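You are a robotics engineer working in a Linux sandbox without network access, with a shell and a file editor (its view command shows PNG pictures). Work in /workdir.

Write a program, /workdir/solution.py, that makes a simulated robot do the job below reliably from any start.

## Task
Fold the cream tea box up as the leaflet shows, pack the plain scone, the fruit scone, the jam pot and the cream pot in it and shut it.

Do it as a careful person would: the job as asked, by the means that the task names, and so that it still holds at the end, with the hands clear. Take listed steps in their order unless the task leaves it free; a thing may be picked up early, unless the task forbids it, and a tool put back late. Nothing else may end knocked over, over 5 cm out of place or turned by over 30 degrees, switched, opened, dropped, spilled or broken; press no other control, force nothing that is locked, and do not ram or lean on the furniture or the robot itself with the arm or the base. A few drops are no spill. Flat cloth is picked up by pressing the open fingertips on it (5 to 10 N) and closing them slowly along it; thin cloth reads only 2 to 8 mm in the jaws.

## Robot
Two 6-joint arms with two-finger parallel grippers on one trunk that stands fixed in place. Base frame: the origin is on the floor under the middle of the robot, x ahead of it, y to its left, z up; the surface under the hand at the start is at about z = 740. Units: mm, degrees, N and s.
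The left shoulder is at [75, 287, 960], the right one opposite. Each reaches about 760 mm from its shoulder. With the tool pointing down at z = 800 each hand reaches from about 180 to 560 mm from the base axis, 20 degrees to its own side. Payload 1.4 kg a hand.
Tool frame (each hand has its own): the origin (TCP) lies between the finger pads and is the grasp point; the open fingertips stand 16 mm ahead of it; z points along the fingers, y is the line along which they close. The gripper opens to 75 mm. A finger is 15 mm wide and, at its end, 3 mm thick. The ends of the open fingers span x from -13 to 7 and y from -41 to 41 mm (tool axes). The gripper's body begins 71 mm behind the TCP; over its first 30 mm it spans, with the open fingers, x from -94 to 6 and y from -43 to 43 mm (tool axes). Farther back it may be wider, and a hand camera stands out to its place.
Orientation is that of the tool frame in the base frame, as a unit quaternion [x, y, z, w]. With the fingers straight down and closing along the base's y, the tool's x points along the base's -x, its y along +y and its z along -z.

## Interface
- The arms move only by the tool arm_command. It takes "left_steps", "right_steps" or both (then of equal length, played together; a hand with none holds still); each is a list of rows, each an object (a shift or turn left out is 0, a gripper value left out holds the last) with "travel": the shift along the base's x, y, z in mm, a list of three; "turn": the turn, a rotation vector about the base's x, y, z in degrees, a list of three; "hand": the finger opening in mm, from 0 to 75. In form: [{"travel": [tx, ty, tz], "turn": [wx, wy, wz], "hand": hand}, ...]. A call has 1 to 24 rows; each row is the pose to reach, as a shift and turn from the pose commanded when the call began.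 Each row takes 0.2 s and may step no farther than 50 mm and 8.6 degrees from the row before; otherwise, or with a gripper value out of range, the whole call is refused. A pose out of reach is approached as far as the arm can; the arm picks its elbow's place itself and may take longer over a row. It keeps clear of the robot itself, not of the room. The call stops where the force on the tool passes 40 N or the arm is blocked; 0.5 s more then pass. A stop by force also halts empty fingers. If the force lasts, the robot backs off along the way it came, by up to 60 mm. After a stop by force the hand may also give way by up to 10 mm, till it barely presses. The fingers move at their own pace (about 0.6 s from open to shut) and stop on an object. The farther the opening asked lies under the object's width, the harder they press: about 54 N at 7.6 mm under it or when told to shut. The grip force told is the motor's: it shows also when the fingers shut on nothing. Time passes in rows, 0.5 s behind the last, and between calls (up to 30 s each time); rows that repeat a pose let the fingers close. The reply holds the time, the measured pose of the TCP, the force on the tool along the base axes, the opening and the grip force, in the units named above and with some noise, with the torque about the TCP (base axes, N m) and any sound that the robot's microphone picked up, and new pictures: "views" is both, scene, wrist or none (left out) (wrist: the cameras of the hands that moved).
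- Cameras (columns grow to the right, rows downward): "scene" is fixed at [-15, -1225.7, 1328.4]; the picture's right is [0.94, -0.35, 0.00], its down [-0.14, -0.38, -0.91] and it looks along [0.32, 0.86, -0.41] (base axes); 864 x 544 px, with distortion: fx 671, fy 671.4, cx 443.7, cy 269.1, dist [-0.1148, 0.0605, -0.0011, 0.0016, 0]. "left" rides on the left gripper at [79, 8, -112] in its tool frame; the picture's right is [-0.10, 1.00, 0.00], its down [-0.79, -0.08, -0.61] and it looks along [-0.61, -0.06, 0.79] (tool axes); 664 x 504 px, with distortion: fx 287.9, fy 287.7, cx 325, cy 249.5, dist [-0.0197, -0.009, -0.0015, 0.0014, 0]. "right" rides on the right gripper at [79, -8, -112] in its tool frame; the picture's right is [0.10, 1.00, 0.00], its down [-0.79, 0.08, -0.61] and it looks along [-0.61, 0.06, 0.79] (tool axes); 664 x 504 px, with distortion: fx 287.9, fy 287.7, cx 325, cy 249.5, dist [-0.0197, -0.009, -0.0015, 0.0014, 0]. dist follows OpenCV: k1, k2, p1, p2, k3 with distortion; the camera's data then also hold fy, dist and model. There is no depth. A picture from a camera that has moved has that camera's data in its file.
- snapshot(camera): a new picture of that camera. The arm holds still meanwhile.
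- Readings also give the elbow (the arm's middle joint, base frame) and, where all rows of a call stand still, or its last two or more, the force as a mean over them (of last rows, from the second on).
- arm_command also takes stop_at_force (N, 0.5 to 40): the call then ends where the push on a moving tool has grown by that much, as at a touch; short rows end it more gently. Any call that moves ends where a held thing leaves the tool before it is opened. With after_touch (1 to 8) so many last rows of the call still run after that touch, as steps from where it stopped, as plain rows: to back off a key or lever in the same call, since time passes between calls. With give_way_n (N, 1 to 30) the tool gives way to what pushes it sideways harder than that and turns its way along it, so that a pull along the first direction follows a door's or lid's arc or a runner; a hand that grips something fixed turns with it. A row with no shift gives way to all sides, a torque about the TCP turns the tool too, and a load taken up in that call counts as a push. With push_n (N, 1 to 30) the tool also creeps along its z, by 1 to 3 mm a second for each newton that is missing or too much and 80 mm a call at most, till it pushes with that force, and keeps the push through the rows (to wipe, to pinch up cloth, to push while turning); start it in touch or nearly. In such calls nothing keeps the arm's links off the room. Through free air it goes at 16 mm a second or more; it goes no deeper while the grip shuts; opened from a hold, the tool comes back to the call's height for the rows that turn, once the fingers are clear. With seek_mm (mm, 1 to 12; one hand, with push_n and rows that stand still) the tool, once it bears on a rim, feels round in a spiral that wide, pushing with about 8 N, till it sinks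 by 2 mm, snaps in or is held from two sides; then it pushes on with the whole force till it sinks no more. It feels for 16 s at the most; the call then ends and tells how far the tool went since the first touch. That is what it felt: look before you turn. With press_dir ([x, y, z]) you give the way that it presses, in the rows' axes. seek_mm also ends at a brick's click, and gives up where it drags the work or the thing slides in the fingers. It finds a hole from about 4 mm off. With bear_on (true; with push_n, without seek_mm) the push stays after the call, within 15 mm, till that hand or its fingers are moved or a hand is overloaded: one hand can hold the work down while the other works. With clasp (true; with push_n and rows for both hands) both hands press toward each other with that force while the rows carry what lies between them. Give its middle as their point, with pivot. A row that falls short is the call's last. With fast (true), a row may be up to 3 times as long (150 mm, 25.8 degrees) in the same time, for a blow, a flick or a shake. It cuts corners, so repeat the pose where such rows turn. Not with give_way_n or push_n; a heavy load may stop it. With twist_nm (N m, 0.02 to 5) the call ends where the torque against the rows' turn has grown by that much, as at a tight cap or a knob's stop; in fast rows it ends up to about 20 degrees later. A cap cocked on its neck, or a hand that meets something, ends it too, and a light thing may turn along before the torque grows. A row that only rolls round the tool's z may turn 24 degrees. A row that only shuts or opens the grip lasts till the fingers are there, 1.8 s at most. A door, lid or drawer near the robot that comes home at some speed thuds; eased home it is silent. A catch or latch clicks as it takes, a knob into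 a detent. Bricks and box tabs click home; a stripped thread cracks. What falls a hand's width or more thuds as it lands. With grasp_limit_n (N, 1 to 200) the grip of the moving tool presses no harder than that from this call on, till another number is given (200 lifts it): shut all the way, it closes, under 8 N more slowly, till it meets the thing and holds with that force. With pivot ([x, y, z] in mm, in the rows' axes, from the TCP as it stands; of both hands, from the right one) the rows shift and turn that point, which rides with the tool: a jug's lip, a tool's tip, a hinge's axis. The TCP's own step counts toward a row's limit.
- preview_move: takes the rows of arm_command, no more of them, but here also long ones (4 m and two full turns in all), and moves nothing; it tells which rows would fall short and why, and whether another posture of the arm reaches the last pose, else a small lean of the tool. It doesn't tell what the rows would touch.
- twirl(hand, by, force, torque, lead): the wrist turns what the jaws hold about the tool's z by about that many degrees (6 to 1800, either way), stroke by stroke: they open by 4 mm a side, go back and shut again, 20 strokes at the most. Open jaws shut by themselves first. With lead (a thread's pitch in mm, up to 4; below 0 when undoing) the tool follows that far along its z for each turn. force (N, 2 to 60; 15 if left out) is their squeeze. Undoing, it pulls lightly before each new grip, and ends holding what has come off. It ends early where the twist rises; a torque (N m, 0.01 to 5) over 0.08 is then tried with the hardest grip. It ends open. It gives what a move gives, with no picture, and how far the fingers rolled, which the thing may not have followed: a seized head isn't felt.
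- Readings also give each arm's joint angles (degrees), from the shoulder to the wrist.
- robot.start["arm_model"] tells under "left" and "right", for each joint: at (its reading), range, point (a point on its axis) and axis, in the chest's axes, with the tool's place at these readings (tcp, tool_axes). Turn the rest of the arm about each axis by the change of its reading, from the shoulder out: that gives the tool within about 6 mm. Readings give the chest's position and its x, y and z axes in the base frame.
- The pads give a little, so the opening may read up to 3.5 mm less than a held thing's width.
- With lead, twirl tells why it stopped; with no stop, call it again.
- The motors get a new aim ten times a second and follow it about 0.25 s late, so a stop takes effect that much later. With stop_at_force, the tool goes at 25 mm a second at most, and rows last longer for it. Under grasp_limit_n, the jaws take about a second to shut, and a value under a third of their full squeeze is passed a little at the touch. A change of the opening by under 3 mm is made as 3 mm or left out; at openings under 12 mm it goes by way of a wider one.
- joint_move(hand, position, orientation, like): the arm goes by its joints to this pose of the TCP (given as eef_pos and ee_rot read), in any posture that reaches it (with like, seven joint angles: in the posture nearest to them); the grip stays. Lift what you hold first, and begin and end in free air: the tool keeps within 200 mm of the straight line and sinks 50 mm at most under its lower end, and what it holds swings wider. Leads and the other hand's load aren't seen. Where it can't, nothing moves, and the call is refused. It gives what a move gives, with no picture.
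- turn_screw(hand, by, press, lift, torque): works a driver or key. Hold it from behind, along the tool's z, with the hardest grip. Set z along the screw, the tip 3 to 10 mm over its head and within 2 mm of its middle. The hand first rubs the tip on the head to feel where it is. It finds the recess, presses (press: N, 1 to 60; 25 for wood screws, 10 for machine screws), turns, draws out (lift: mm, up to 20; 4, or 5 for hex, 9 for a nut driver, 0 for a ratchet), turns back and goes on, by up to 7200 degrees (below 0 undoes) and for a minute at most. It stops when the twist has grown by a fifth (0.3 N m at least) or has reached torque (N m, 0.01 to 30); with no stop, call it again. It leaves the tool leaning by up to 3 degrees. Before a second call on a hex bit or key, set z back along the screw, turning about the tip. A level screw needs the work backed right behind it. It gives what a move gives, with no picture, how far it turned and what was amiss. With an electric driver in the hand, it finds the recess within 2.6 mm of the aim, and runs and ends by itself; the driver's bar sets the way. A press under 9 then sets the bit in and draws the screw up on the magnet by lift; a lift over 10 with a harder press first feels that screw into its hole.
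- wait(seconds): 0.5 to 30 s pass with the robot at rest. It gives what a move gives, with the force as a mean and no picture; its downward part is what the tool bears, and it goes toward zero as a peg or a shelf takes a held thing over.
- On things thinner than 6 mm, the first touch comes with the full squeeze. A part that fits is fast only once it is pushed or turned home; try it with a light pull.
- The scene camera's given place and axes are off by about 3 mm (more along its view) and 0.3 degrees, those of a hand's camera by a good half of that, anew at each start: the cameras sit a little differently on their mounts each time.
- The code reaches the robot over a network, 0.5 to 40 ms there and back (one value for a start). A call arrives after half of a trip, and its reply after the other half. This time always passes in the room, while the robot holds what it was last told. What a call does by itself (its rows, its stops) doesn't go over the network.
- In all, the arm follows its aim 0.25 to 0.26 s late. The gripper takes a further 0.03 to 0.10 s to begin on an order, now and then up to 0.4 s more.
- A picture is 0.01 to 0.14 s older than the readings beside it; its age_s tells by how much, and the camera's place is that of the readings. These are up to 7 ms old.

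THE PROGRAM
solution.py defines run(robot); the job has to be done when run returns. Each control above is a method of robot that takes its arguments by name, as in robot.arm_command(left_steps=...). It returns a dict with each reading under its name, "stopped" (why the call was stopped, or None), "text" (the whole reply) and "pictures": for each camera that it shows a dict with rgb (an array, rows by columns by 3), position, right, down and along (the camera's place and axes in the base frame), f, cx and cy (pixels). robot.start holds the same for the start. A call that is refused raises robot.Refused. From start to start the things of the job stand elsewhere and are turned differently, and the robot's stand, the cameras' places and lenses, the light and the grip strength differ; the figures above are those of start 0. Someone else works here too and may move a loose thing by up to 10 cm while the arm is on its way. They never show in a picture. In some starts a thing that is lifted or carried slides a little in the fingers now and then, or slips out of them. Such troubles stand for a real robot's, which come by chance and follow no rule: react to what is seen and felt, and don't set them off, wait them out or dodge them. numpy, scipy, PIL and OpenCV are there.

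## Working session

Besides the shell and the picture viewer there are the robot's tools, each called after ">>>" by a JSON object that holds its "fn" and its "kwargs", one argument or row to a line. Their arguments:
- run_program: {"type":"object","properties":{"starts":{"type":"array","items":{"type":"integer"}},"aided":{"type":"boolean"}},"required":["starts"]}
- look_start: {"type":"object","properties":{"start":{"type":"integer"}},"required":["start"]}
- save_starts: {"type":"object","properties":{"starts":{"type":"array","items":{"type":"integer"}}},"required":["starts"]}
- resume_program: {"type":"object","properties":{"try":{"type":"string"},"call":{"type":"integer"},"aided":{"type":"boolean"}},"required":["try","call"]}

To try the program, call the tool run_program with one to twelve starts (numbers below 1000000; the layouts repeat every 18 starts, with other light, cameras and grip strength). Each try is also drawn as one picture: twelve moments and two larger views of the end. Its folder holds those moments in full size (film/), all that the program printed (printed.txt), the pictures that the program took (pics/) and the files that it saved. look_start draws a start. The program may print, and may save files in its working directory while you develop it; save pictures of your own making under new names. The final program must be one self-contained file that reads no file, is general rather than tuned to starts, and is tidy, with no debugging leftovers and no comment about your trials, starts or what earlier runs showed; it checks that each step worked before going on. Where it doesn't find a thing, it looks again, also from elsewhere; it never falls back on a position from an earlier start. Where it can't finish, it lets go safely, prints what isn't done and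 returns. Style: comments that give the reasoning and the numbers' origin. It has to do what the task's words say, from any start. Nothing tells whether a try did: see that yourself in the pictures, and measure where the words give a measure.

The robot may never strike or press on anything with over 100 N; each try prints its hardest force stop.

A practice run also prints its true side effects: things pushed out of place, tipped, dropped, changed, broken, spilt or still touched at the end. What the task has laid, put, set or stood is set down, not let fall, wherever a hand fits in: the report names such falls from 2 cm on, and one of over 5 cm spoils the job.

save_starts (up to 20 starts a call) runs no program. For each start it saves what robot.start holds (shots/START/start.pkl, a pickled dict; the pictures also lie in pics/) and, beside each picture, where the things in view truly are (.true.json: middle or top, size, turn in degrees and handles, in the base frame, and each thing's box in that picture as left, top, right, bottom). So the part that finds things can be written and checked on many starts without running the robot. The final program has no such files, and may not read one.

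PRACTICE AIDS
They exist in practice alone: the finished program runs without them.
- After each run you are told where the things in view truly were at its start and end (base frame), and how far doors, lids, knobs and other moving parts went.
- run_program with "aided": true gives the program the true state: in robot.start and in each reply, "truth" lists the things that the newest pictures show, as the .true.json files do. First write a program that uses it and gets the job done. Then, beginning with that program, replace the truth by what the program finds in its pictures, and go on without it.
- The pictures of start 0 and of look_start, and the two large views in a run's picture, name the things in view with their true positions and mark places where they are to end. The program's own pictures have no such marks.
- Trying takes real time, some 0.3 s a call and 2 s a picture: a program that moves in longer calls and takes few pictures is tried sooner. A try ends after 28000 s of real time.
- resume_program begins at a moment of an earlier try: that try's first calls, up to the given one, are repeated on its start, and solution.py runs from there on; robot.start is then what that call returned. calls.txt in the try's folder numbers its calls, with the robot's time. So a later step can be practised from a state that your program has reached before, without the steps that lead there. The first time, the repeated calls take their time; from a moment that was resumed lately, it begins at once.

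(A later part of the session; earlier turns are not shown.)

```bash
cd /workdir && cat src/a_core.py
```

```text
"""Fold the cream tea box from its flat blank, pack the scones and the pots, and shut it.

The arms' readings lie millimetres and degrees from the truth, so the blank serves as a gauge: a model of its
panels is fitted to the pictures of both hand cameras, and each fit gives the box's pose, the creases' angles and
the arms' own faults. The soft joints serve as springs: to push with some force, a hand is sent beyond its
place by as much as the joints give. The sizes of card and food were measured in the pictures, and the forces
with the arms. Units are mm, degrees, N and s.
"""
import collections
import contextlib
import itertools
import math
import re

import cv2
import numpy as np
from scipy.optimize import least_squares
from scipy.spatial.transform import Rotation

TABLE = 740.0                       # height of the table top
CARD = 2.7                          # thickness of the card
X, Y, Z = np.eye(3)
DOWN = np.diag([-1.0, 1.0, -1.0])   # fingers straight down, closing along y
TIP = np.array([0.0, 0.0, 16.0])    # the fingertips in the tool frame
HANDS = ('left', 'right')
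SIGN = {'left': 1, 'right': -1}     # the side of the base's y that a hand lives on
OTHER = {'left': 'right', 'right': 'left'}


class Trouble(Exception):
    """A step did not work."""


def vec(*v):
    return np.array(v, float)


def unit(v):
    return v / np.linalg.norm(v)


def cos_sin(degrees):
    return math.cos(math.radians(degrees)), math.sin(math.radians(degrees))


def turn(axis, degrees):
    """Rotation matrix about a unit axis."""
    (c, s), (x, y, z) = cos_sin(degrees), axis
    k = np.array([[0, -z, y], [z, 0, -x], [-y, x, 0]])
    return np.eye(3) + s * k + (1 - c) * k @ k


def from_rotvec(degrees):
    return Rotation.from_rotvec(degrees, degrees=True).as_matrix()


def to_rotvec(R):
    return Rotation.from_matrix(R).as_rotvec(degrees=True)


def orthonormal(M):
    u, _, v = np.linalg.svd(M)
    return u @ v


class Pose:
    """Place p and axes R of a tool or a frame; for a tool also the opening w (None: keep it)."""

    def __init__(self, p, R, w=None):
        self.p, self.R, self.w = np.array(p, float), R, w

    def at(self, point):
        return self.p + np.asarray(point, float) @ self.R.T

    def local(self, point):
        return (np.asarray(point, float) - self.p) @ self.R

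    def shifted(self, by):
        return Pose(self.p + by, self.R, self.w)

    def seen_from(self, frame):
        return Pose(frame.local(self.p), frame.R.T @ self.R, self.w)

    def placed_in(self, frame):
        return Pose(frame.at(self.p), frame.R @ self.R, self.w)

    def opened(self, w):
        return Pose(self.p, self.R, w)

    def tool(self, place, R, point=TIP, w=None):
        """The tool pose that puts a point of the tool at a place; place and R are given in this frame."""
        R = self.R @ R
        return Pose(self.at(place) - R @ point, R, w)

    @property
    def yaw(self):
        return math.degrees(math.atan2(self.R[1, 0], self.R[0, 0]))


# ---------------------------------------------------------------- arms

class Arm:
    """One arm: its chain, its latest readings and how far these lie from the truth."""

    JOINTS = [0, 1, 3, 4, 5, 6]     # the third of the seven readings belongs to no joint
    # Give of the joints in degrees per N m, from the lag under load: servo plus the flex that no reading shows.
    FLEX = vec(0.05, 0.05, 0.17, 1.1, 0.5, 0.5)
    GIVE = np.degrees(1 / vec(200, 350, 250, 15, 15, 9)) + FLEX
    # The faults that part the readings from the truth: joint offsets (6, degrees), sag under the arm's own weight
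    # (4, degrees per N m), shifts of the shoulder and of the tool (3 + 3, mm), and the camera's shift and turn on
    # its mount (3 mm + 3 degrees). Each has a usual value and a spread.
    USUAL = np.r_[np.zeros(6), FLEX[1:5], np.zeros(12)]
    SPREAD = np.r_[1, 1, 1.5, 1.5, 1.5, 4, 0.05, 0.1, 0.4, 0.4, [5] * 3, [1.5] * 3, [2] * 3, [0.2] * 3]

    def __init__(self, start, hand):
        model, chest = start['arm_model'][hand], vec(*start['chest position'])
        self.hand = hand
        self.home = np.array(model['at'], float)[self.JOINTS]
        self.range = np.array(model['range'], float)[self.JOINTS]
        self.points = np.array(model['point'], float)[self.JOINTS] + chest
        self.axes = np.array([unit(a) for a in np.array(model['axis'], float)[self.JOINTS]])
        self.tool = Pose(chest + model['tcp'], orthonormal(np.array(model['tool_axes'], float).T))
        self.fault = self.USUAL
        self.read(start)
        self.command = self.reading

    def read(self, reply):
        h = self.hand
        self.reading = Pose(reply[h + '_eef_pos'], Rotation.from_quat(reply[h + '_ee_rot']).as_matrix())
        self.q = np.array(reply[h + '_joint angles'], float)[self.JOINTS]
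        self.force = np.array(reply[h + '_contact_force'], float)
        self.width, self.squeeze = reply[h + '_width'], reply[h + '_grip_force']

    def chain(self, q):
        """The tool's pose and each joint's point and axis at the joint angles q."""
        R, t, points, axes = np.eye(3), np.zeros(3), [], []
        for point, axis, angle in zip(self.points, self.axes, q - self.home):
            points.append(R @ point + t)
            axes.append(R @ axis)
            r = turn(axis, angle)
            t, R = t + R @ (point - r @ point), R @ r
        return Pose(R @ self.tool.p + t, R @ self.tool.R), np.array(points), np.array(axes)

    def solve(self, pose, q=None):
        """Joint angles for a pose, and the degrees left to the nearest joint end (below 0: out of reach)."""
        q = self.home if q is None else q
        for _ in range(40):
            now, points, axes = self.chain(q)
            miss = np.r_[pose.p - now.p, 200 * np.radians(to_rotvec(pose.R @ now.R.T))]
            if np.abs(miss).max() < 0.1:
                return q, min((q - self.range[:, 0]).min(), (self.range[:, 1] - q).min())
            J = np.r_[np.cross(axes, now.p - points).T, 200 * axes.T]
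            step = np.degrees(np.linalg.solve(J.T @ J + 25 * np.eye(6), J.T @ miss))
            q = q + step * min(1, 20 / np.abs(step).max())
        return q, -np.linalg.norm(miss)

    def stretch(self, pose):
        """The distance from shoulder to wrist at a pose, by the arm's model: 516 mm when the elbow is straight."""
        # The last two axes meet at this point of the tool, 74 mm from the wrist's first axis in the arm's plane.
        cross = pose.at((-44, 0, -166)) - self.points[0]
        out = unit(cross * (1, 1, 0))
        wrist = cross - 74 * unit(out * (out @ pose.R[:, 2]) + Z * pose.R[2, 2])
        return np.linalg.norm(wrist - 20 * out - 41 * Z)

    def effects(self, q):
        """6 x 16 matrix: how the first 16 faults shift (mm) and turn (degrees) the tool at the angles q."""
        pose, points, axes = self.chain(q)
        # Rough masses (kg) and centres of the links give the weight's torque on each joint.
        links = [(1, 1.2, (points[1] + points[2]) / 2), (2, 1.0, (points[2] + points[3]) / 2),
                 (3, 0.4, points[3]), (4, 0.4, points[4]), (5, 0.7, pose.at((-44, 0, -90)))]
        torque = [sum(m * np.cross(c - points[j], -9.81e-3 * Z) @ axes[j] for k, m, c in links if k >= j)
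                  for j in range(1, 5)]
        J = np.r_[np.radians(np.cross(axes, pose.p - points)).T, axes.T]
        return np.c_[J, J[:, 1:5] * torque, np.eye(6, 3), np.eye(6, 3) @ pose.R]

    def camera_effects(self, camera):
        """How all the faults shift and turn the hand's camera, which is now read to be at that place."""
        effects = self.effects(self.q)
        effects[:3] += np.radians(np.cross(effects[3:].T, camera - self.reading.p)).T
        return np.c_[effects, np.kron(np.eye(2), self.reading.R)]

    def corrected(self, pose, q, way=1):
        """The true pose for a read one (way 1), or the reading for a true one (way -1)."""
        e = way * self.effects(q) @ self.fault[:16]
        return Pose(pose.p + e[:3], from_rotvec(e[3:]) @ pose.R, pose.w)

    @property
    def pose(self):
        return self.corrected(self.reading, self.q)

    @property
    def aim(self):
        return self.corrected(self.command, self.q).opened(None)

    def as_read(self, pose):
        return self.corrected(pose, self.solve(pose, self.q)[0], -1)

    def pushing(self, pose, force, point=TIP):
        """The pose to command so that the soft arm stands at `pose` while `point` pushes with `force`."""
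        q = self.solve(pose, self.q)[0]
        now, points, axes = self.chain(q)
        bent = self.chain(q + self.GIVE * (np.cross(axes, now.at(point) - points) @ force) / 1000)[0]
        return Pose(pose.p + bent.p - now.p, bent.R @ now.R.T @ pose.R, pose.w)


class Body:
    """Moves both arms through true poses."""

    SAFE = TABLE + 68               # fingertips at this height clear the open tray and all the food

    def __init__(self, robot):
        self.robot = robot
        self.arms = {h: Arm(robot.start, h) for h in HANDS}
        self.clicks = 0

    def note(self, reply):
        for arm in self.arms.values():
            arm.read(reply)
        self.clicks += ' '.join(re.findall(r'heard:.*', reply['text'])).count('click')
        return reply

    def rows(self, hand, poses):
        now = self.arms[hand].command
        return [dict(travel=(p.p - now.p).tolist(), turn=to_rotvec(p.R @ now.R.T).tolist(),
                     **({} if p.w is None else {'hand': float(p.w)})) for p in poses]

    def paths(self, goals):
        """Goals (a pose or a list for each hand) as lists of equal length, in terms of the readings."""
        goals = {h: g if isinstance(g, list) else [g] for h, g in goals.items()}
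        n = max(map(len, goals.values()))
        paths = {h: [self.arms[h].as_read(p) for p in g] for h, g in goals.items()}
        # Should a nearly straight arm sag through, it could not be led back.
        if any(self.arms[h].stretch(pose) > 513 for h in paths for pose in paths[h]):
            raise Trouble('an arm does not reach so far')
        return {h: p + p[-1:] * (n - len(p)) for h, p in paths.items()}

    def move(self, goals, step=12, twist=4, rest=0, carrying=False, **options):
        """Straight lines through the goals at `step` mm and `twist` degrees a row, then `rest` rows still."""
        poses = {h: p + p[-1:] * rest for h, p in self.cut(self.paths(goals), step, twist).items()}
        idle = {h: arm.reading for h, arm in self.arms.items() if h not in goals}
        while any(poses.values()):
            part = {h: p[:24] for h, p in poses.items()}
            reply = self.note(self.robot.arm_command(**{h + '_steps': self.rows(h, p) for h, p in part.items()},
                                                     **options))
            stopped, short = reply['stopped'], [h for h in part if h + ' hand out of reach' in reply['text']]
            aims = {h: part[h][-1] if h in part else arm.command for h, arm in self.arms.items()}
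            for h, arm in self.arms.items():
                # A call that was cut short leaves the command where the hand has got to, a stop that of both hands.
                # An idle hand that was pressing has eased back since, unless it was the cause.
                stood = idle[h] if h in idle and f'({h} hand)' not in (stopped or '') else arm.reading
                arm.command = stood if stopped or h in short else aims[h]
            if stopped and 'left the tool' in stopped and not carrying:
                # Card that touched both fingers for a moment counts as a held thing; the move goes on.
                row = int(re.search(r'stopped in row (\d+)', reply['text']).group(1))
                left = len(next(iter(poses.values()))) - row + 1
                poses = self.cut({h: poses[h][-left:] if h in poses else [aims[h].opened(None)] * left for h in HANDS},
                                 step, twist)
            elif stopped or short:
                raise Trouble(stopped or f'the {short[0]} hand could not get there')
            else:
                poses = {h: p[24:] for h, p in poses.items()}

    def cut(self, paths, step, twist):
        """The paths, from the present commands on, cut into rows."""
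        last = {h: self.arms[h].command for h in paths}
        poses = {h: [] for h in paths}
        for goal in (dict(zip(paths, g)) for g in zip(*paths.values())):
            spin = {h: to_rotvec(goal[h].R @ last[h].R.T) for h in goal}
            n = math.ceil(max(max(np.linalg.norm(goal[h].p - last[h].p) / step, np.linalg.norm(spin[h]) / twist, 0.1)
                              for h in goal) - 1e-6)
            for h in goal:
                poses[h] += [Pose(last[h].p + (goal[h].p - last[h].p) * i / n,
                                  from_rotvec(spin[h] * i / n) @ last[h].R, goal[h].w) for i in range(1, n + 1)]
            last = goal
        return poses

    def possible(self, goals):
        try:
            paths = self.paths(goals)
        except Trouble:
            return False
        reply = self.robot.preview_move(**{h + '_steps': self.rows(h, p) for h, p in paths.items()})
        return 'fall short' not in reply['text']

    @staticmethod
    def raised(pose, height=SAFE):
        return pose.shifted(Z * max(0, height - pose.at(TIP)[2]))

    def routes(self, goals, heights):
        """Ways from here to the goals: up, across and down; first straight, then with the hands ever more apart."""
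        for apart in (None, 0, 60, 130):
            way = {}
            for h, goal in goals.items():
                now, goal = self.arms[h].aim, goal[0] if isinstance(goal, list) else goal
                a, b = (self.raised(p, heights.get(h, self.SAFE)) for p in (now, goal))
                # The wrist cannot roll through half a turn from DOWN, so a wide roll goes by way of the middle.
                rolls = [Pose(p.p, p.R @ DOWN).yaw for p in (a, b)]
                half = (turn(Z, sum(rolls) / 2) @ DOWN if abs(rolls[0] - rolls[1]) > 100 else
                        from_rotvec(to_rotvec(b.R @ a.R.T) / 2) @ a.R)
                across = [Pose((a.p + b.p) / 2, half, goal.w)]
                if apart is not None:
                    # Between x = 300 and 390 a hand is clear of the trunk and well within reach.
                    across = [p.shifted(vec(np.clip(p.p[0], 300, 390) - p.p[0], SIGN[h] * apart, 0))
                              for p in [a] + across + [b]]
                way[h] = [a] + across + [b, goal]
            yield way

    def route(self, goals, heights):
        """A way that the arms can go, or None. A list's later poses are not gone to, but have to be in reach."""
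        later = {h: g[1:] if isinstance(g, list) else [] for h, g in goals.items()}
        for way in self.routes(goals, heights):
            if self.possible({h: way[h] + later[h] for h in way}):
                return way
        return None

    def travel(self, goals, **heights):
        """Go through free air to the goals, with each hand's fingertips at least at its height."""
        way = self.route(goals, heights)
        if not way:
            raise Trouble('no way for the arms')
        self.move(way, step=45, twist=8.3, rest=1)
        self.settle(goals)

    def settle(self, hands):
        """In free air a hand rests within 4 mm of its command; if not, the command was lost track of."""
        lost = {h: arm.aim for h, arm in self.arms.items()
                if h in hands and np.linalg.norm(arm.command.p - arm.reading.p) > 6}
        if lost:
            self.wait(0.5)
            lost = {h: p for h, p in lost.items() if np.linalg.norm(self.arms[h].pose.p - p.p) > 5}
            for h in lost:
                self.arms[h].command = self.arms[h].reading
            if lost:
                self.move(lost)

    def grip(self, hand, width, limit=200):
        self.note(self.robot.arm_command(**{hand + '_steps': [{'hand': width}] * 2}, grasp_limit_n=limit))
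        return self.arms[hand].width

    def wait(self, seconds):
        self.note(self.robot.wait(seconds=seconds))
```

```bash
cd /workdir && ls runs | tail -12; ls runs/127_start257 | head -20; cat runs/127_start257/printed.txt | tail; echo ----; cat runs/127_start259/printed.txt | tail; python3 lg.py 127_start257 | tail -60 | cut -c1-220
```

```text
125_start250
125_start251
126_start244
127_start252
127_start253
127_start254
127_start255
127_start256
127_start257
127_start258
127_start259
127_start260
calls.txt
ck_0012.pkl
ck_0024.pkl
ck_0050.pkl
ck_0066.pkl
ck_0086.pkl
ck_0102.pkl
ck_0122.pkl
ck_0142.pkl
ck_0156.pkl
ck_0185.pkl
ck_0197.pkl
ck_0217.pkl
ck_0231.pkl
ck_0251.pkl
ck_0267.pkl
ck_0281.pkl
ck_0301.pkl
ck_0321.pkl
ck_0341.pkl
done
----
done
12 survey (482,-118) 4.9 edge 249 [-1.2 1.7 1.5] [-0.6 -1 -2.9] | 12 PEEL | 12 SLIDE [395 2] | 24 i [87 88] (389,8) -0.5 | floor 0.9 | held LS=28 BW=8 | held LS=46 BW=14 | 50 i [91 91] (390,10) -0.5 LS=16/18 LBE=3/0 | 50
```

```bash
cd /workdir && cat src/d_pack.py src/e_job.py
```

```text
# ---------------------------------------------------------------- packing

class Packer(Folder):
    """Finds the food and sets it into the box. An item's place is the middle of its foot, in the base frame."""

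    TRAY = 5        # height of a tray's floor
    GRIP = 21       # height of the grasp point over an item's foot, which leaves the fingertips 3 mm off the floor
    CARRY = 62      # height of a carried item's foot, 16 mm over the walls

    def __init__(self, robot):
        super().__init__(robot)
        self.packed = {}    # where each item stands, in the frame of the box

    def headroom(self, start, end):
        """The height at which a fingertip clears the card on the straight way between two places."""
        card, way = self.box.at(self.outline()), np.linspace(start, end, 20)
        near = np.linalg.norm(card[:, None, :2] - way[:, :2], axis=2).min(1) < 75
        return max(self.SAFE, card[near, 2].max(initial=0) + 22)

    def go(self, hand, pose):
        self.travel({hand: pose}, **{hand: self.headroom(self.arms[hand].pose.p, pose.p)})

    def park(self, hand):
        """Take a hand out of the other's way, to where it looks at the box."""
        if SIGN[hand] * self.arms[hand].pose.p[1] < 280:
            self.go(hand, Pose((330, 290 * SIGN[hand], TABLE + 235), turn(Z, -15 * SIGN[hand]) @ DOWN, 75))

    def glimpse(self, name, view):
        """The item's place in a view (None if it doesn't show), and how well it matches."""
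        height = FOOD[name].height
        taken = [self.box.at(spot) for other, spot in self.packed.items() if other != name]
        top, match = view.food(name, TABLE + CARD + height, taken)
        around = view.project(top + [40 * vec(*cos_sin(a), 0) - height * Z for a in range(0, 360, 15)])
        floor = TABLE + (self.TRAY if np.mean(view.sample(view.tint, around) > 2.1) > 0.2 else
                         CARD if np.abs(self.box.local(top)[:2]).max() < 84 else 0)
        return view.ground(view.project(top), floor + height) - height * Z if match > 0.45 else None, match

    def find(self, name):
        """Look the item's side of the table over, from near to far, then the box, then the other side."""
        sightings = []
        for hand in FOOD[name].hand, OTHER[FOOD[name].hand]:
            self.park(OTHER[hand])
            for x, y, lean in (330, 390, 15), (370, 380, 30), (300, 330, 0), (320, 150, 5):
                place = vec(x, y * SIGN[hand], TABLE + 235)
                self.go(hand, Pose(place, self.facing(hand, place, lean), 75))
                sightings.append(self.glimpse(name, self.view(hand)))
                # The other kind of scone matches by 0.8 at the most.
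                if sightings[-1][1] > (0.85 if 'scone' in name else 0.6):
                    break
            foot = max(sightings, key=lambda sighting: sighting[1])[0]
            if foot is not None:
                return foot
        raise Trouble(f'the {name} is not to be seen')

    def carriage(self, name, start, R):
        """Poses that take an item from just over its place to just over its spot, where the tool has the axes R."""
        end = self.place(FOOD[name].hand, vec(*FOOD[name].spot, self.CARRY + self.GRIP), R, np.zeros(3))
        way = [Pose((*start.p[:2], end.p[2]), start.R), end]
        high = self.headroom(start.p, end.p)
        if high > self.SAFE + 13:
            # The item stays low until it is behind the raised lid. It crosses that 35 mm higher than a fingertip
            # would, for it may slide until it hangs 30 mm under them.
            rear = self.outline()[:, 1].min()
            way[1:1] = [Pose(self.box.at((0, rear + y, z - TABLE)), end.R)
                        for y, z in ((-70, end.p[2]), (-70, high + 35), (85, high + 35))]
        return way

    def cramped(self, foot, R):
        """Whether open fingers with these axes would come down on a wall or on something that is packed."""
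        tips = self.box.local([foot + k * 40 * R[:, 1] for k in (-1, 1)])[:, :2]
        return any(abs(np.abs(tip).max() - 84) < 11 or
                   any(np.linalg.norm(tip - spot[:2]) < 32 for spot in self.packed.values()) for tip in tips)

    def choices(self, name, foot):
        """Tool axes for taking the item and for setting it down, with one lean, that keep the whole way in reach."""
        hand = FOOD[name].hand
        arm, height = self.arms[hand], {hand: self.headroom(self.arms[hand].pose.p, foot)}
        # Near the shoulder a leaning hand meets the body, and far out an upright one falls short.
        best = np.interp(self.span(hand, foot), (250, 450), (3, 24))
        leans = sorted((0, 7, 15, 24, 32, 40), key=lambda lean: abs(lean - best))
        # In the box the jaws close across the diagonal, or, under the lid, nearly along the sides.
        yaws = (-35, -55) if hand == 'left' else (10, 25)
        swings = sorted((0, 40, -40, 80, -80), key=lambda swing: self.cramped(foot, self.facing(hand, foot, 0, swing)))
        for swing, yaw, lean in itertools.product(swings, yaws, leans):
            taking, putting = self.facing(hand, foot, lean, swing), turn(Z, yaw) @ stance(hand, Y, 0, lean)
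            way = [Pose(foot + (self.GRIP + z) * Z, taking) for z in (65, 0)]
            # A closer look may put the item somewhat nearer to the robot.
            way += [way[1].shifted(15 * unit(arm.points[0] * (1, 1, 0) - foot * (1, 1, 0)))]
            way += self.carriage(name, way[0], putting)
            way.append(way[-1].shifted(-self.CARRY * Z))
            if min(arm.solve(pose)[1] for pose in way) > 7 and self.route({hand: way}, height):
                yield taking, putting

    def aim_at(self, name, foot, failures):
        """Bring the open jaws down over the item, looking on the way, for it may be moved meanwhile."""
        hand = FOOD[name].hand
        for _ in range(4):
            # After each failure the hand tries another way of standing.
            choices = list(itertools.islice(self.choices(name, foot), failures + 1))
            if not choices:
                raise Trouble(f'the {name} is out of reach')
            taking, putting = choices[-1]
            for height in 65, 38:
                pose = Pose(foot + (self.GRIP + height) * Z, taking, 75)
                self.go(hand, pose) if height > 50 else self.move({hand: pose}, rest=2)
                expected, foot = foot, self.glimpse(name, self.view(hand))[0]
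                if foot is None:
                    raise Trouble(f'the {name} has gone')
                if np.linalg.norm(foot - expected) > 25:
                    break
            else:
                return Pose(foot + self.GRIP * Z, taking), putting
        raise Trouble(f'the {name} does not stay put')

    def take(self, name):
        """Close the jaws on the item; gives its width. At a light squeeze they may still move after the call."""
        arm = self.arms[FOOD[name].hand]
        self.grip(arm.hand, 0, FOOD[name].squeeze)
        for _ in range(5):
            width = arm.width
            self.wait(0.7)
            if abs(arm.width - width) < 0.6:
                break
        return arm.width

    def holds(self, name):
        arm = self.arms[FOOD[name].hand]
        return FOOD[name].radius < arm.width < 56 and arm.squeeze > 0.5

    def bear(self, name, poses, **options):
        """Move the hand that holds the item, and see that it still does."""
        self.move({FOOD[name].hand: poses}, carrying=True, **options)
        if not self.holds(name):
            raise Trouble(f'the {name} is not in the hand')

    def slid(self, name, view, width):
        """How far the item has slid down in the jaws, which took it at that width, by where its top shows."""
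        arm, eye = self.arms[FOOD[name].hand], view.camera.p
        # Lower down it looks smaller, so it is sought at two depths.
        for depth in 0, 18:
            top = arm.pose.p + (FOOD[name].height - self.GRIP - depth) * Z
            seen, match = view.food(name, top[2], near=top)
            # It slides straight down, so its top lies where the line of sight passes under the grasp point.
            ray = seen - eye
            shift = eye + ray * ((top - eye)[:2] @ ray[:2]) / (ray[:2] @ ray[:2]) - top
            if match > 0.3 and np.linalg.norm(shift[:2]) < 8 and abs(shift[2]) < 11:
                return max(0, depth + 1 - shift[2])
        # A scone narrows toward its top, and the jaws follow.
        return 12 if arm.width < width - 1.5 else 0

    def set_down(self, name, pose, width):
        """Set an item down with the tool at a pose, or as much higher as the item has slid."""
        hand = FOOD[name].hand
        self.bear(name, pose.shifted(30 * Z), step=14, rest=1)
        pose = pose.shifted(self.slid(name, self.view(hand), width) * Z)
        self.move({hand: pose.shifted(2 * Z)}, step=5, rest=2)
        self.grip(hand, width + 12)
        self.move({hand: [pose.shifted(35 * Z), pose.shifted(65 * Z).opened(75)]}, step=15, rest=2)

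    def carry(self, name, foot, failures):
        """Take the item to its spot in the box. If that fails with the item in hand, it is put back."""
        hand = FOOD[name].hand
        self.park(OTHER[hand])
        grasp, putting = self.aim_at(name, foot, failures)
        self.move({hand: [grasp.shifted(34 * Z), grasp]}, step=8, rest=1)
        width = self.take(name)
        way = self.carriage(name, grasp, putting)
        try:
            self.bear(name, way[0], step=12, rest=1)
            drop = self.slid(name, self.view(hand), width)
            if drop > 14 and failures < 2:
                raise Trouble(f'the {name} has slid to the fingertips')
            self.bear(name, [pose.shifted(drop * Z) for pose in way[:2]], step=28, twist=6)
            for pose in way[2:]:
                self.bear(name, pose.shifted(drop * Z), step=28, twist=6)
            self.wait(0.5)
            view = self.glance()[hand]
            end, drop = self.carriage(name, grasp, putting)[-1], self.slid(name, view, width)
            self.bear(name, [way[-1].shifted(drop * Z), end.shifted(drop * Z)])
            self.set_down(name, end.shifted((CARD - self.CARRY) * Z), width)
        except (Trouble, self.robot.Refused):
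            self.put_back(name, way, grasp, width)
            raise

    def put_back(self, name, way, grasp, width):
        """Return an item that is still in the hand by the way it came; failing that, lower it until it touches."""
        hand, arm = FOOD[name].hand, self.arms[FOOD[name].hand]
        for _ in range(3):
            with contextlib.suppress(Trouble, self.robot.Refused):
                if self.holds(name):
                    back = min(range(len(way)), key=lambda i: np.linalg.norm(way[i].p - arm.pose.p))
                    self.bear(name, way[back::-1], step=20)
                    self.set_down(name, grasp, width)
        if self.holds(name):
            with contextlib.suppress(Trouble):
                self.bear(name, Pose((*arm.pose.p[:2], TABLE + self.GRIP), arm.pose.R), step=5, stop_at_force=6)
        self.grip(hand, min(75, arm.width + 14))


# ---------------------------------------------------------------- the job

class Job(Packer):
    """The leaflet's steps. Each is checked by sight or by sound, and repeated until it holds."""

    def work(self, what, done, act, *creases, tries=4):
        """Repeat act(attempt) until done(). The act gives the angles it should leave, as a start for the look."""
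        for attempt in range(tries):
            if done():
                return
            try:
                self.angles.update(act(attempt) or {})
                self.troubled = False
            except (Trouble, self.robot.Refused) as trouble:
                print(f'{what}: {trouble}')
                self.troubled = True
                self.retreat()
            self.inspect(*creases)
        if not done():
            raise Trouble(f'could not {what}')

    def take_stock(self):
        """Find the blank; in a second round, look at each loose crease anew, in case an earlier look was mistaken."""
        if not self.room:
            return self.survey()
        groups = [[side + part for part in (' side', ' front ear', ' back ear')] for side in SIDES.values()]
        groups += [['front wall', 'wall top', 'inner wall']]
        groups += [['back wall', 'lid', name] for name in ('far wing', 'near wing', 'flap')]
        for group in groups:
            loose = [name for name in group if name not in self.sight.locked]
            if loose:
                self.inspect(*loose)

    def fold_side(self, s):
        name, *ears = (SIDES[s] + part for part in (' side', ' front ear', ' back ear'))

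        def act(attempt):
            start = self.angles[name]
            if start > 7:
                # A side that has been folded before goes some 10 degrees farther under the same stroke.
                self.sweep('left' if s > 0 else 'right', s, 148 - 2 * s + (start > 35) * (2 * attempt - 8))
                return {name: 86, **dict.fromkeys(ears, -12)}
            if s > 0:
                self.peel()
            else:
                self.fold_side(1)
                self.tip('left', 1, 45, (-97, -50), (-84, 0), -X, 46)
            return {name: 15}

        # Once its ear is turned in, a side can only be nudged.
        self.work(f'raise the {name}', lambda: self.angles[name] > 82 or self.angles[ears[0]] > 45,
                  act, name, *ears, tries=7)

    def fold_sides(self):
        # The box is tipped by its far side, which may get bent back by that, and so is checked once more.
        for s in (1, -1, 1):
            self.fold_side(s)

    def fold_ears(self, hand, end, order, angle):
        names = {s: f'{SIDES[s]} {end} ear' for s in order}

        def out():
            # A side that leans in shows that its ear has caught in a slot before it was creased.
            return [s for s in order
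                    if self.angles[names[s]] < 76 or end == 'front' and self.angles[SIDES[s] + ' side'] > 93]

        def act(attempt):
            # One ear at a time leaves more freedom for where the box lies.
            sides = out()[:1] if attempt else out()
            self.ears(hand, sides, angle + 2 * attempt)
            return {names[s]: 92 for s in sides}

        self.work(f'turn the {end} ears in', lambda: not out(), act, *names.values(), tries=5)

    def fold_front(self):
        wall = 'front wall', 'wall top', 'inner wall'

        def start(attempt):
            self.tip('right', -1, -62, (5, 112), (0, 89), Y, 33 + 4 * attempt, lean=34)
            return {'front wall': 13}

        def roll(attempt):
            # A wall that stays up has its tabs at the mouths of their slots, and may need no more than a press.
            if attempt % 2 and self.angles['front wall'] > 85:
                self.seat()
            else:
                self.roll(self.angles['front wall'], self.angles['wall top'] + self.angles['inner wall'])
            return dict(zip(wall, (89, 81, 99) if self.clicks else (52, 53, 10)))

        def seat(attempt):
            self.seat()
            # The latched wall holds itself, the front ears and the sides square.
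            square = {side + part: 90 for side in SIDES.values() for part in (' side', ' front ear')}
            square.update(zip(wall, (89, 88, 91)))
            self.sight.locked.update(square)
            return square

        if self.angles['front wall'] < 75:
            self.fold_ears('left', 'front', (-1, 1), 142)
            self.work('start the front wall', lambda: self.angles['front wall'] > 8, start, 'front wall')
            # A side that leans out lifts the tip of its ear into the way of the inner wall.
            for s, side in SIDES.items():
                with contextlib.suppress(Trouble):
                    self.work(f'set the {side} side upright', lambda: self.angles[side + ' side'] > 85.5,
                              lambda attempt: self.nudge(s, 3 * attempt), side + ' side', tries=2)
        # Each of the two tabs clicks as it goes home.
        self.work('latch the front wall', lambda: self.clicks >= 2, roll, *wall, tries=6)
        self.work('seat the front wall', lambda: 'front wall' in self.sight.locked, seat)

    def lid_is_up(self):
        """Whether a finger can get under the lid's edge."""
        return self.angles['back wall'] + self.angles['lid'] > 13

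    def fold_back_ears(self):
        if not self.lid_is_up():
            self.fold_ears('right', 'back', (1, -1), 146)

    def fold_back(self):
        def act(attempt):
            if self.lid_is_up():
                self.raise_wall()
                return {'back wall': 46, 'lid': 10}
            # Pressing on the lid keeps the wall flat as well, and leaves the hands more room. Turning about a line
            # 3 mm inside the crease keeps the crease on the table.
            self.tip('left', -1, 42, (10, -180), (0, -86), -Y, 52, lean=42)
            return {'back wall': 18, 'lid': 0}

        # It springs back to about half, and stands only once the lid is shut.
        self.work('raise the back wall', lambda: self.angles['back wall'] > 34, act, 'back wall', 'lid', tries=5)

    def fold_wings(self):
        # The slants keep the wrist's roll within its range and the elbow off the trunk; 154 springs back to 90.
        for s, slants, least in ((-1, (12, 12, 22), 48), (1, (-10, 5, 50), 0)):
            name = SIDES[s] + ' wing'

            def act(attempt):
                self.bend(name, (102 * s, -279), s, slants, 154, least)
                return {name: 91}

            def done():
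                # Under 86 degrees a wing would land on top of the side wall. The pictures may read a few degrees
                # short, so a stroke that went all the way with the card in the jaws gets the benefit of the doubt.
                return self.angles[name] > (87 if self.troubled else 80) or not self.lid_is_open()

            self.work(f'fold the {name}', done, act, 'back wall', 'lid', name, tries=5)

    def fold_flap(self):
        def act(attempt):
            self.bend('flap', (0, -324), 1, (-45,) * 3, 98)
            return {'flap': 58}

        # Much more than 60 degrees would leave the flap too little spring to hold the lid shut.
        self.work('fold the flap', lambda: self.angles['flap'] > 48 or not self.lid_is_open(), act,
                  'back wall', 'lid', 'flap', tries=5)

    def in_place(self, name, foot, within):
        return foot is not None and np.linalg.norm(self.box.local(foot)[:2] - FOOD[name].spot) < within

    def stow(self, name):
        foot, failures = None, 0
        for _ in range(6):
            try:
                if foot is None:
                    self.fold_back()
                    self.moor()
                    foot = self.find(name)
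                if self.in_place(name, foot, 12):
                    self.packed[name] = self.box.local(foot)
                    return
                self.carry(name, foot, failures)
                foot = self.glimpse(name, self.glance()[FOOD[name].hand])[0]
            except (Trouble, self.robot.Refused) as trouble:
                print(f'pack the {name}: {trouble}')
                foot, failures = None, failures + 1
                self.inspect('back wall', 'lid')
        raise Trouble(f'could not pack the {name}')

    def pack(self):
        def done():
            # All four are looked at once more; within 18 mm of its spot an item is clear of the wings and the flap.
            if self.packed and self.lid_is_open():
                view = self.view('left')
                self.packed = {name: spot for name, spot in self.packed.items()
                               if self.in_place(name, self.glimpse(name, view)[0], 18)}
            return len(self.packed) == len(FOOD)

        def act(attempt):
            for name in FOOD:
                if name not in self.packed:
                    self.stow(name)

        self.work('pack the food', done, act, 'back wall', 'lid', tries=2)

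    def shut(self):
        def act(attempt):
            self.fold_back()
            self.shut_lid()
            return {'back wall': 88, 'lid': 94, 'flap': 85}

        # A lid whose flap has missed springs back by 30 degrees or more.
        self.work('shut the lid', lambda: self.angles['back wall'] > 80 and self.angles['lid'] > 86, act,
                  'back wall', 'lid')

    def perform(self):
        steps = {'find the blank': self.take_stock,
                 'raise the sides': self.fold_sides,
                 'roll the front wall': self.fold_front,
                 'turn the back ears in': self.fold_back_ears,
                 'raise the back wall': self.fold_back,
                 'fold the wings': self.fold_wings,
                 'fold the flap': self.fold_flap,
                 'pack the food': self.pack,
                 'shut the lid': self.shut}
        # A step that already holds is passed over, so a second round takes up wherever something is amiss.
        for _ in range(2):
            left = list(steps)
            try:
                while left:
                    steps[left[0]]()
                    left.pop(0)
                return print('The box is folded, packed and shut.')
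            except (Trouble, self.robot.Refused) as trouble:
                print(f'{left[0]}: {trouble}')
                self.retreat()
        print('Not done:', ', '.join(left))


def run(robot):
    Job(robot).perform()
```

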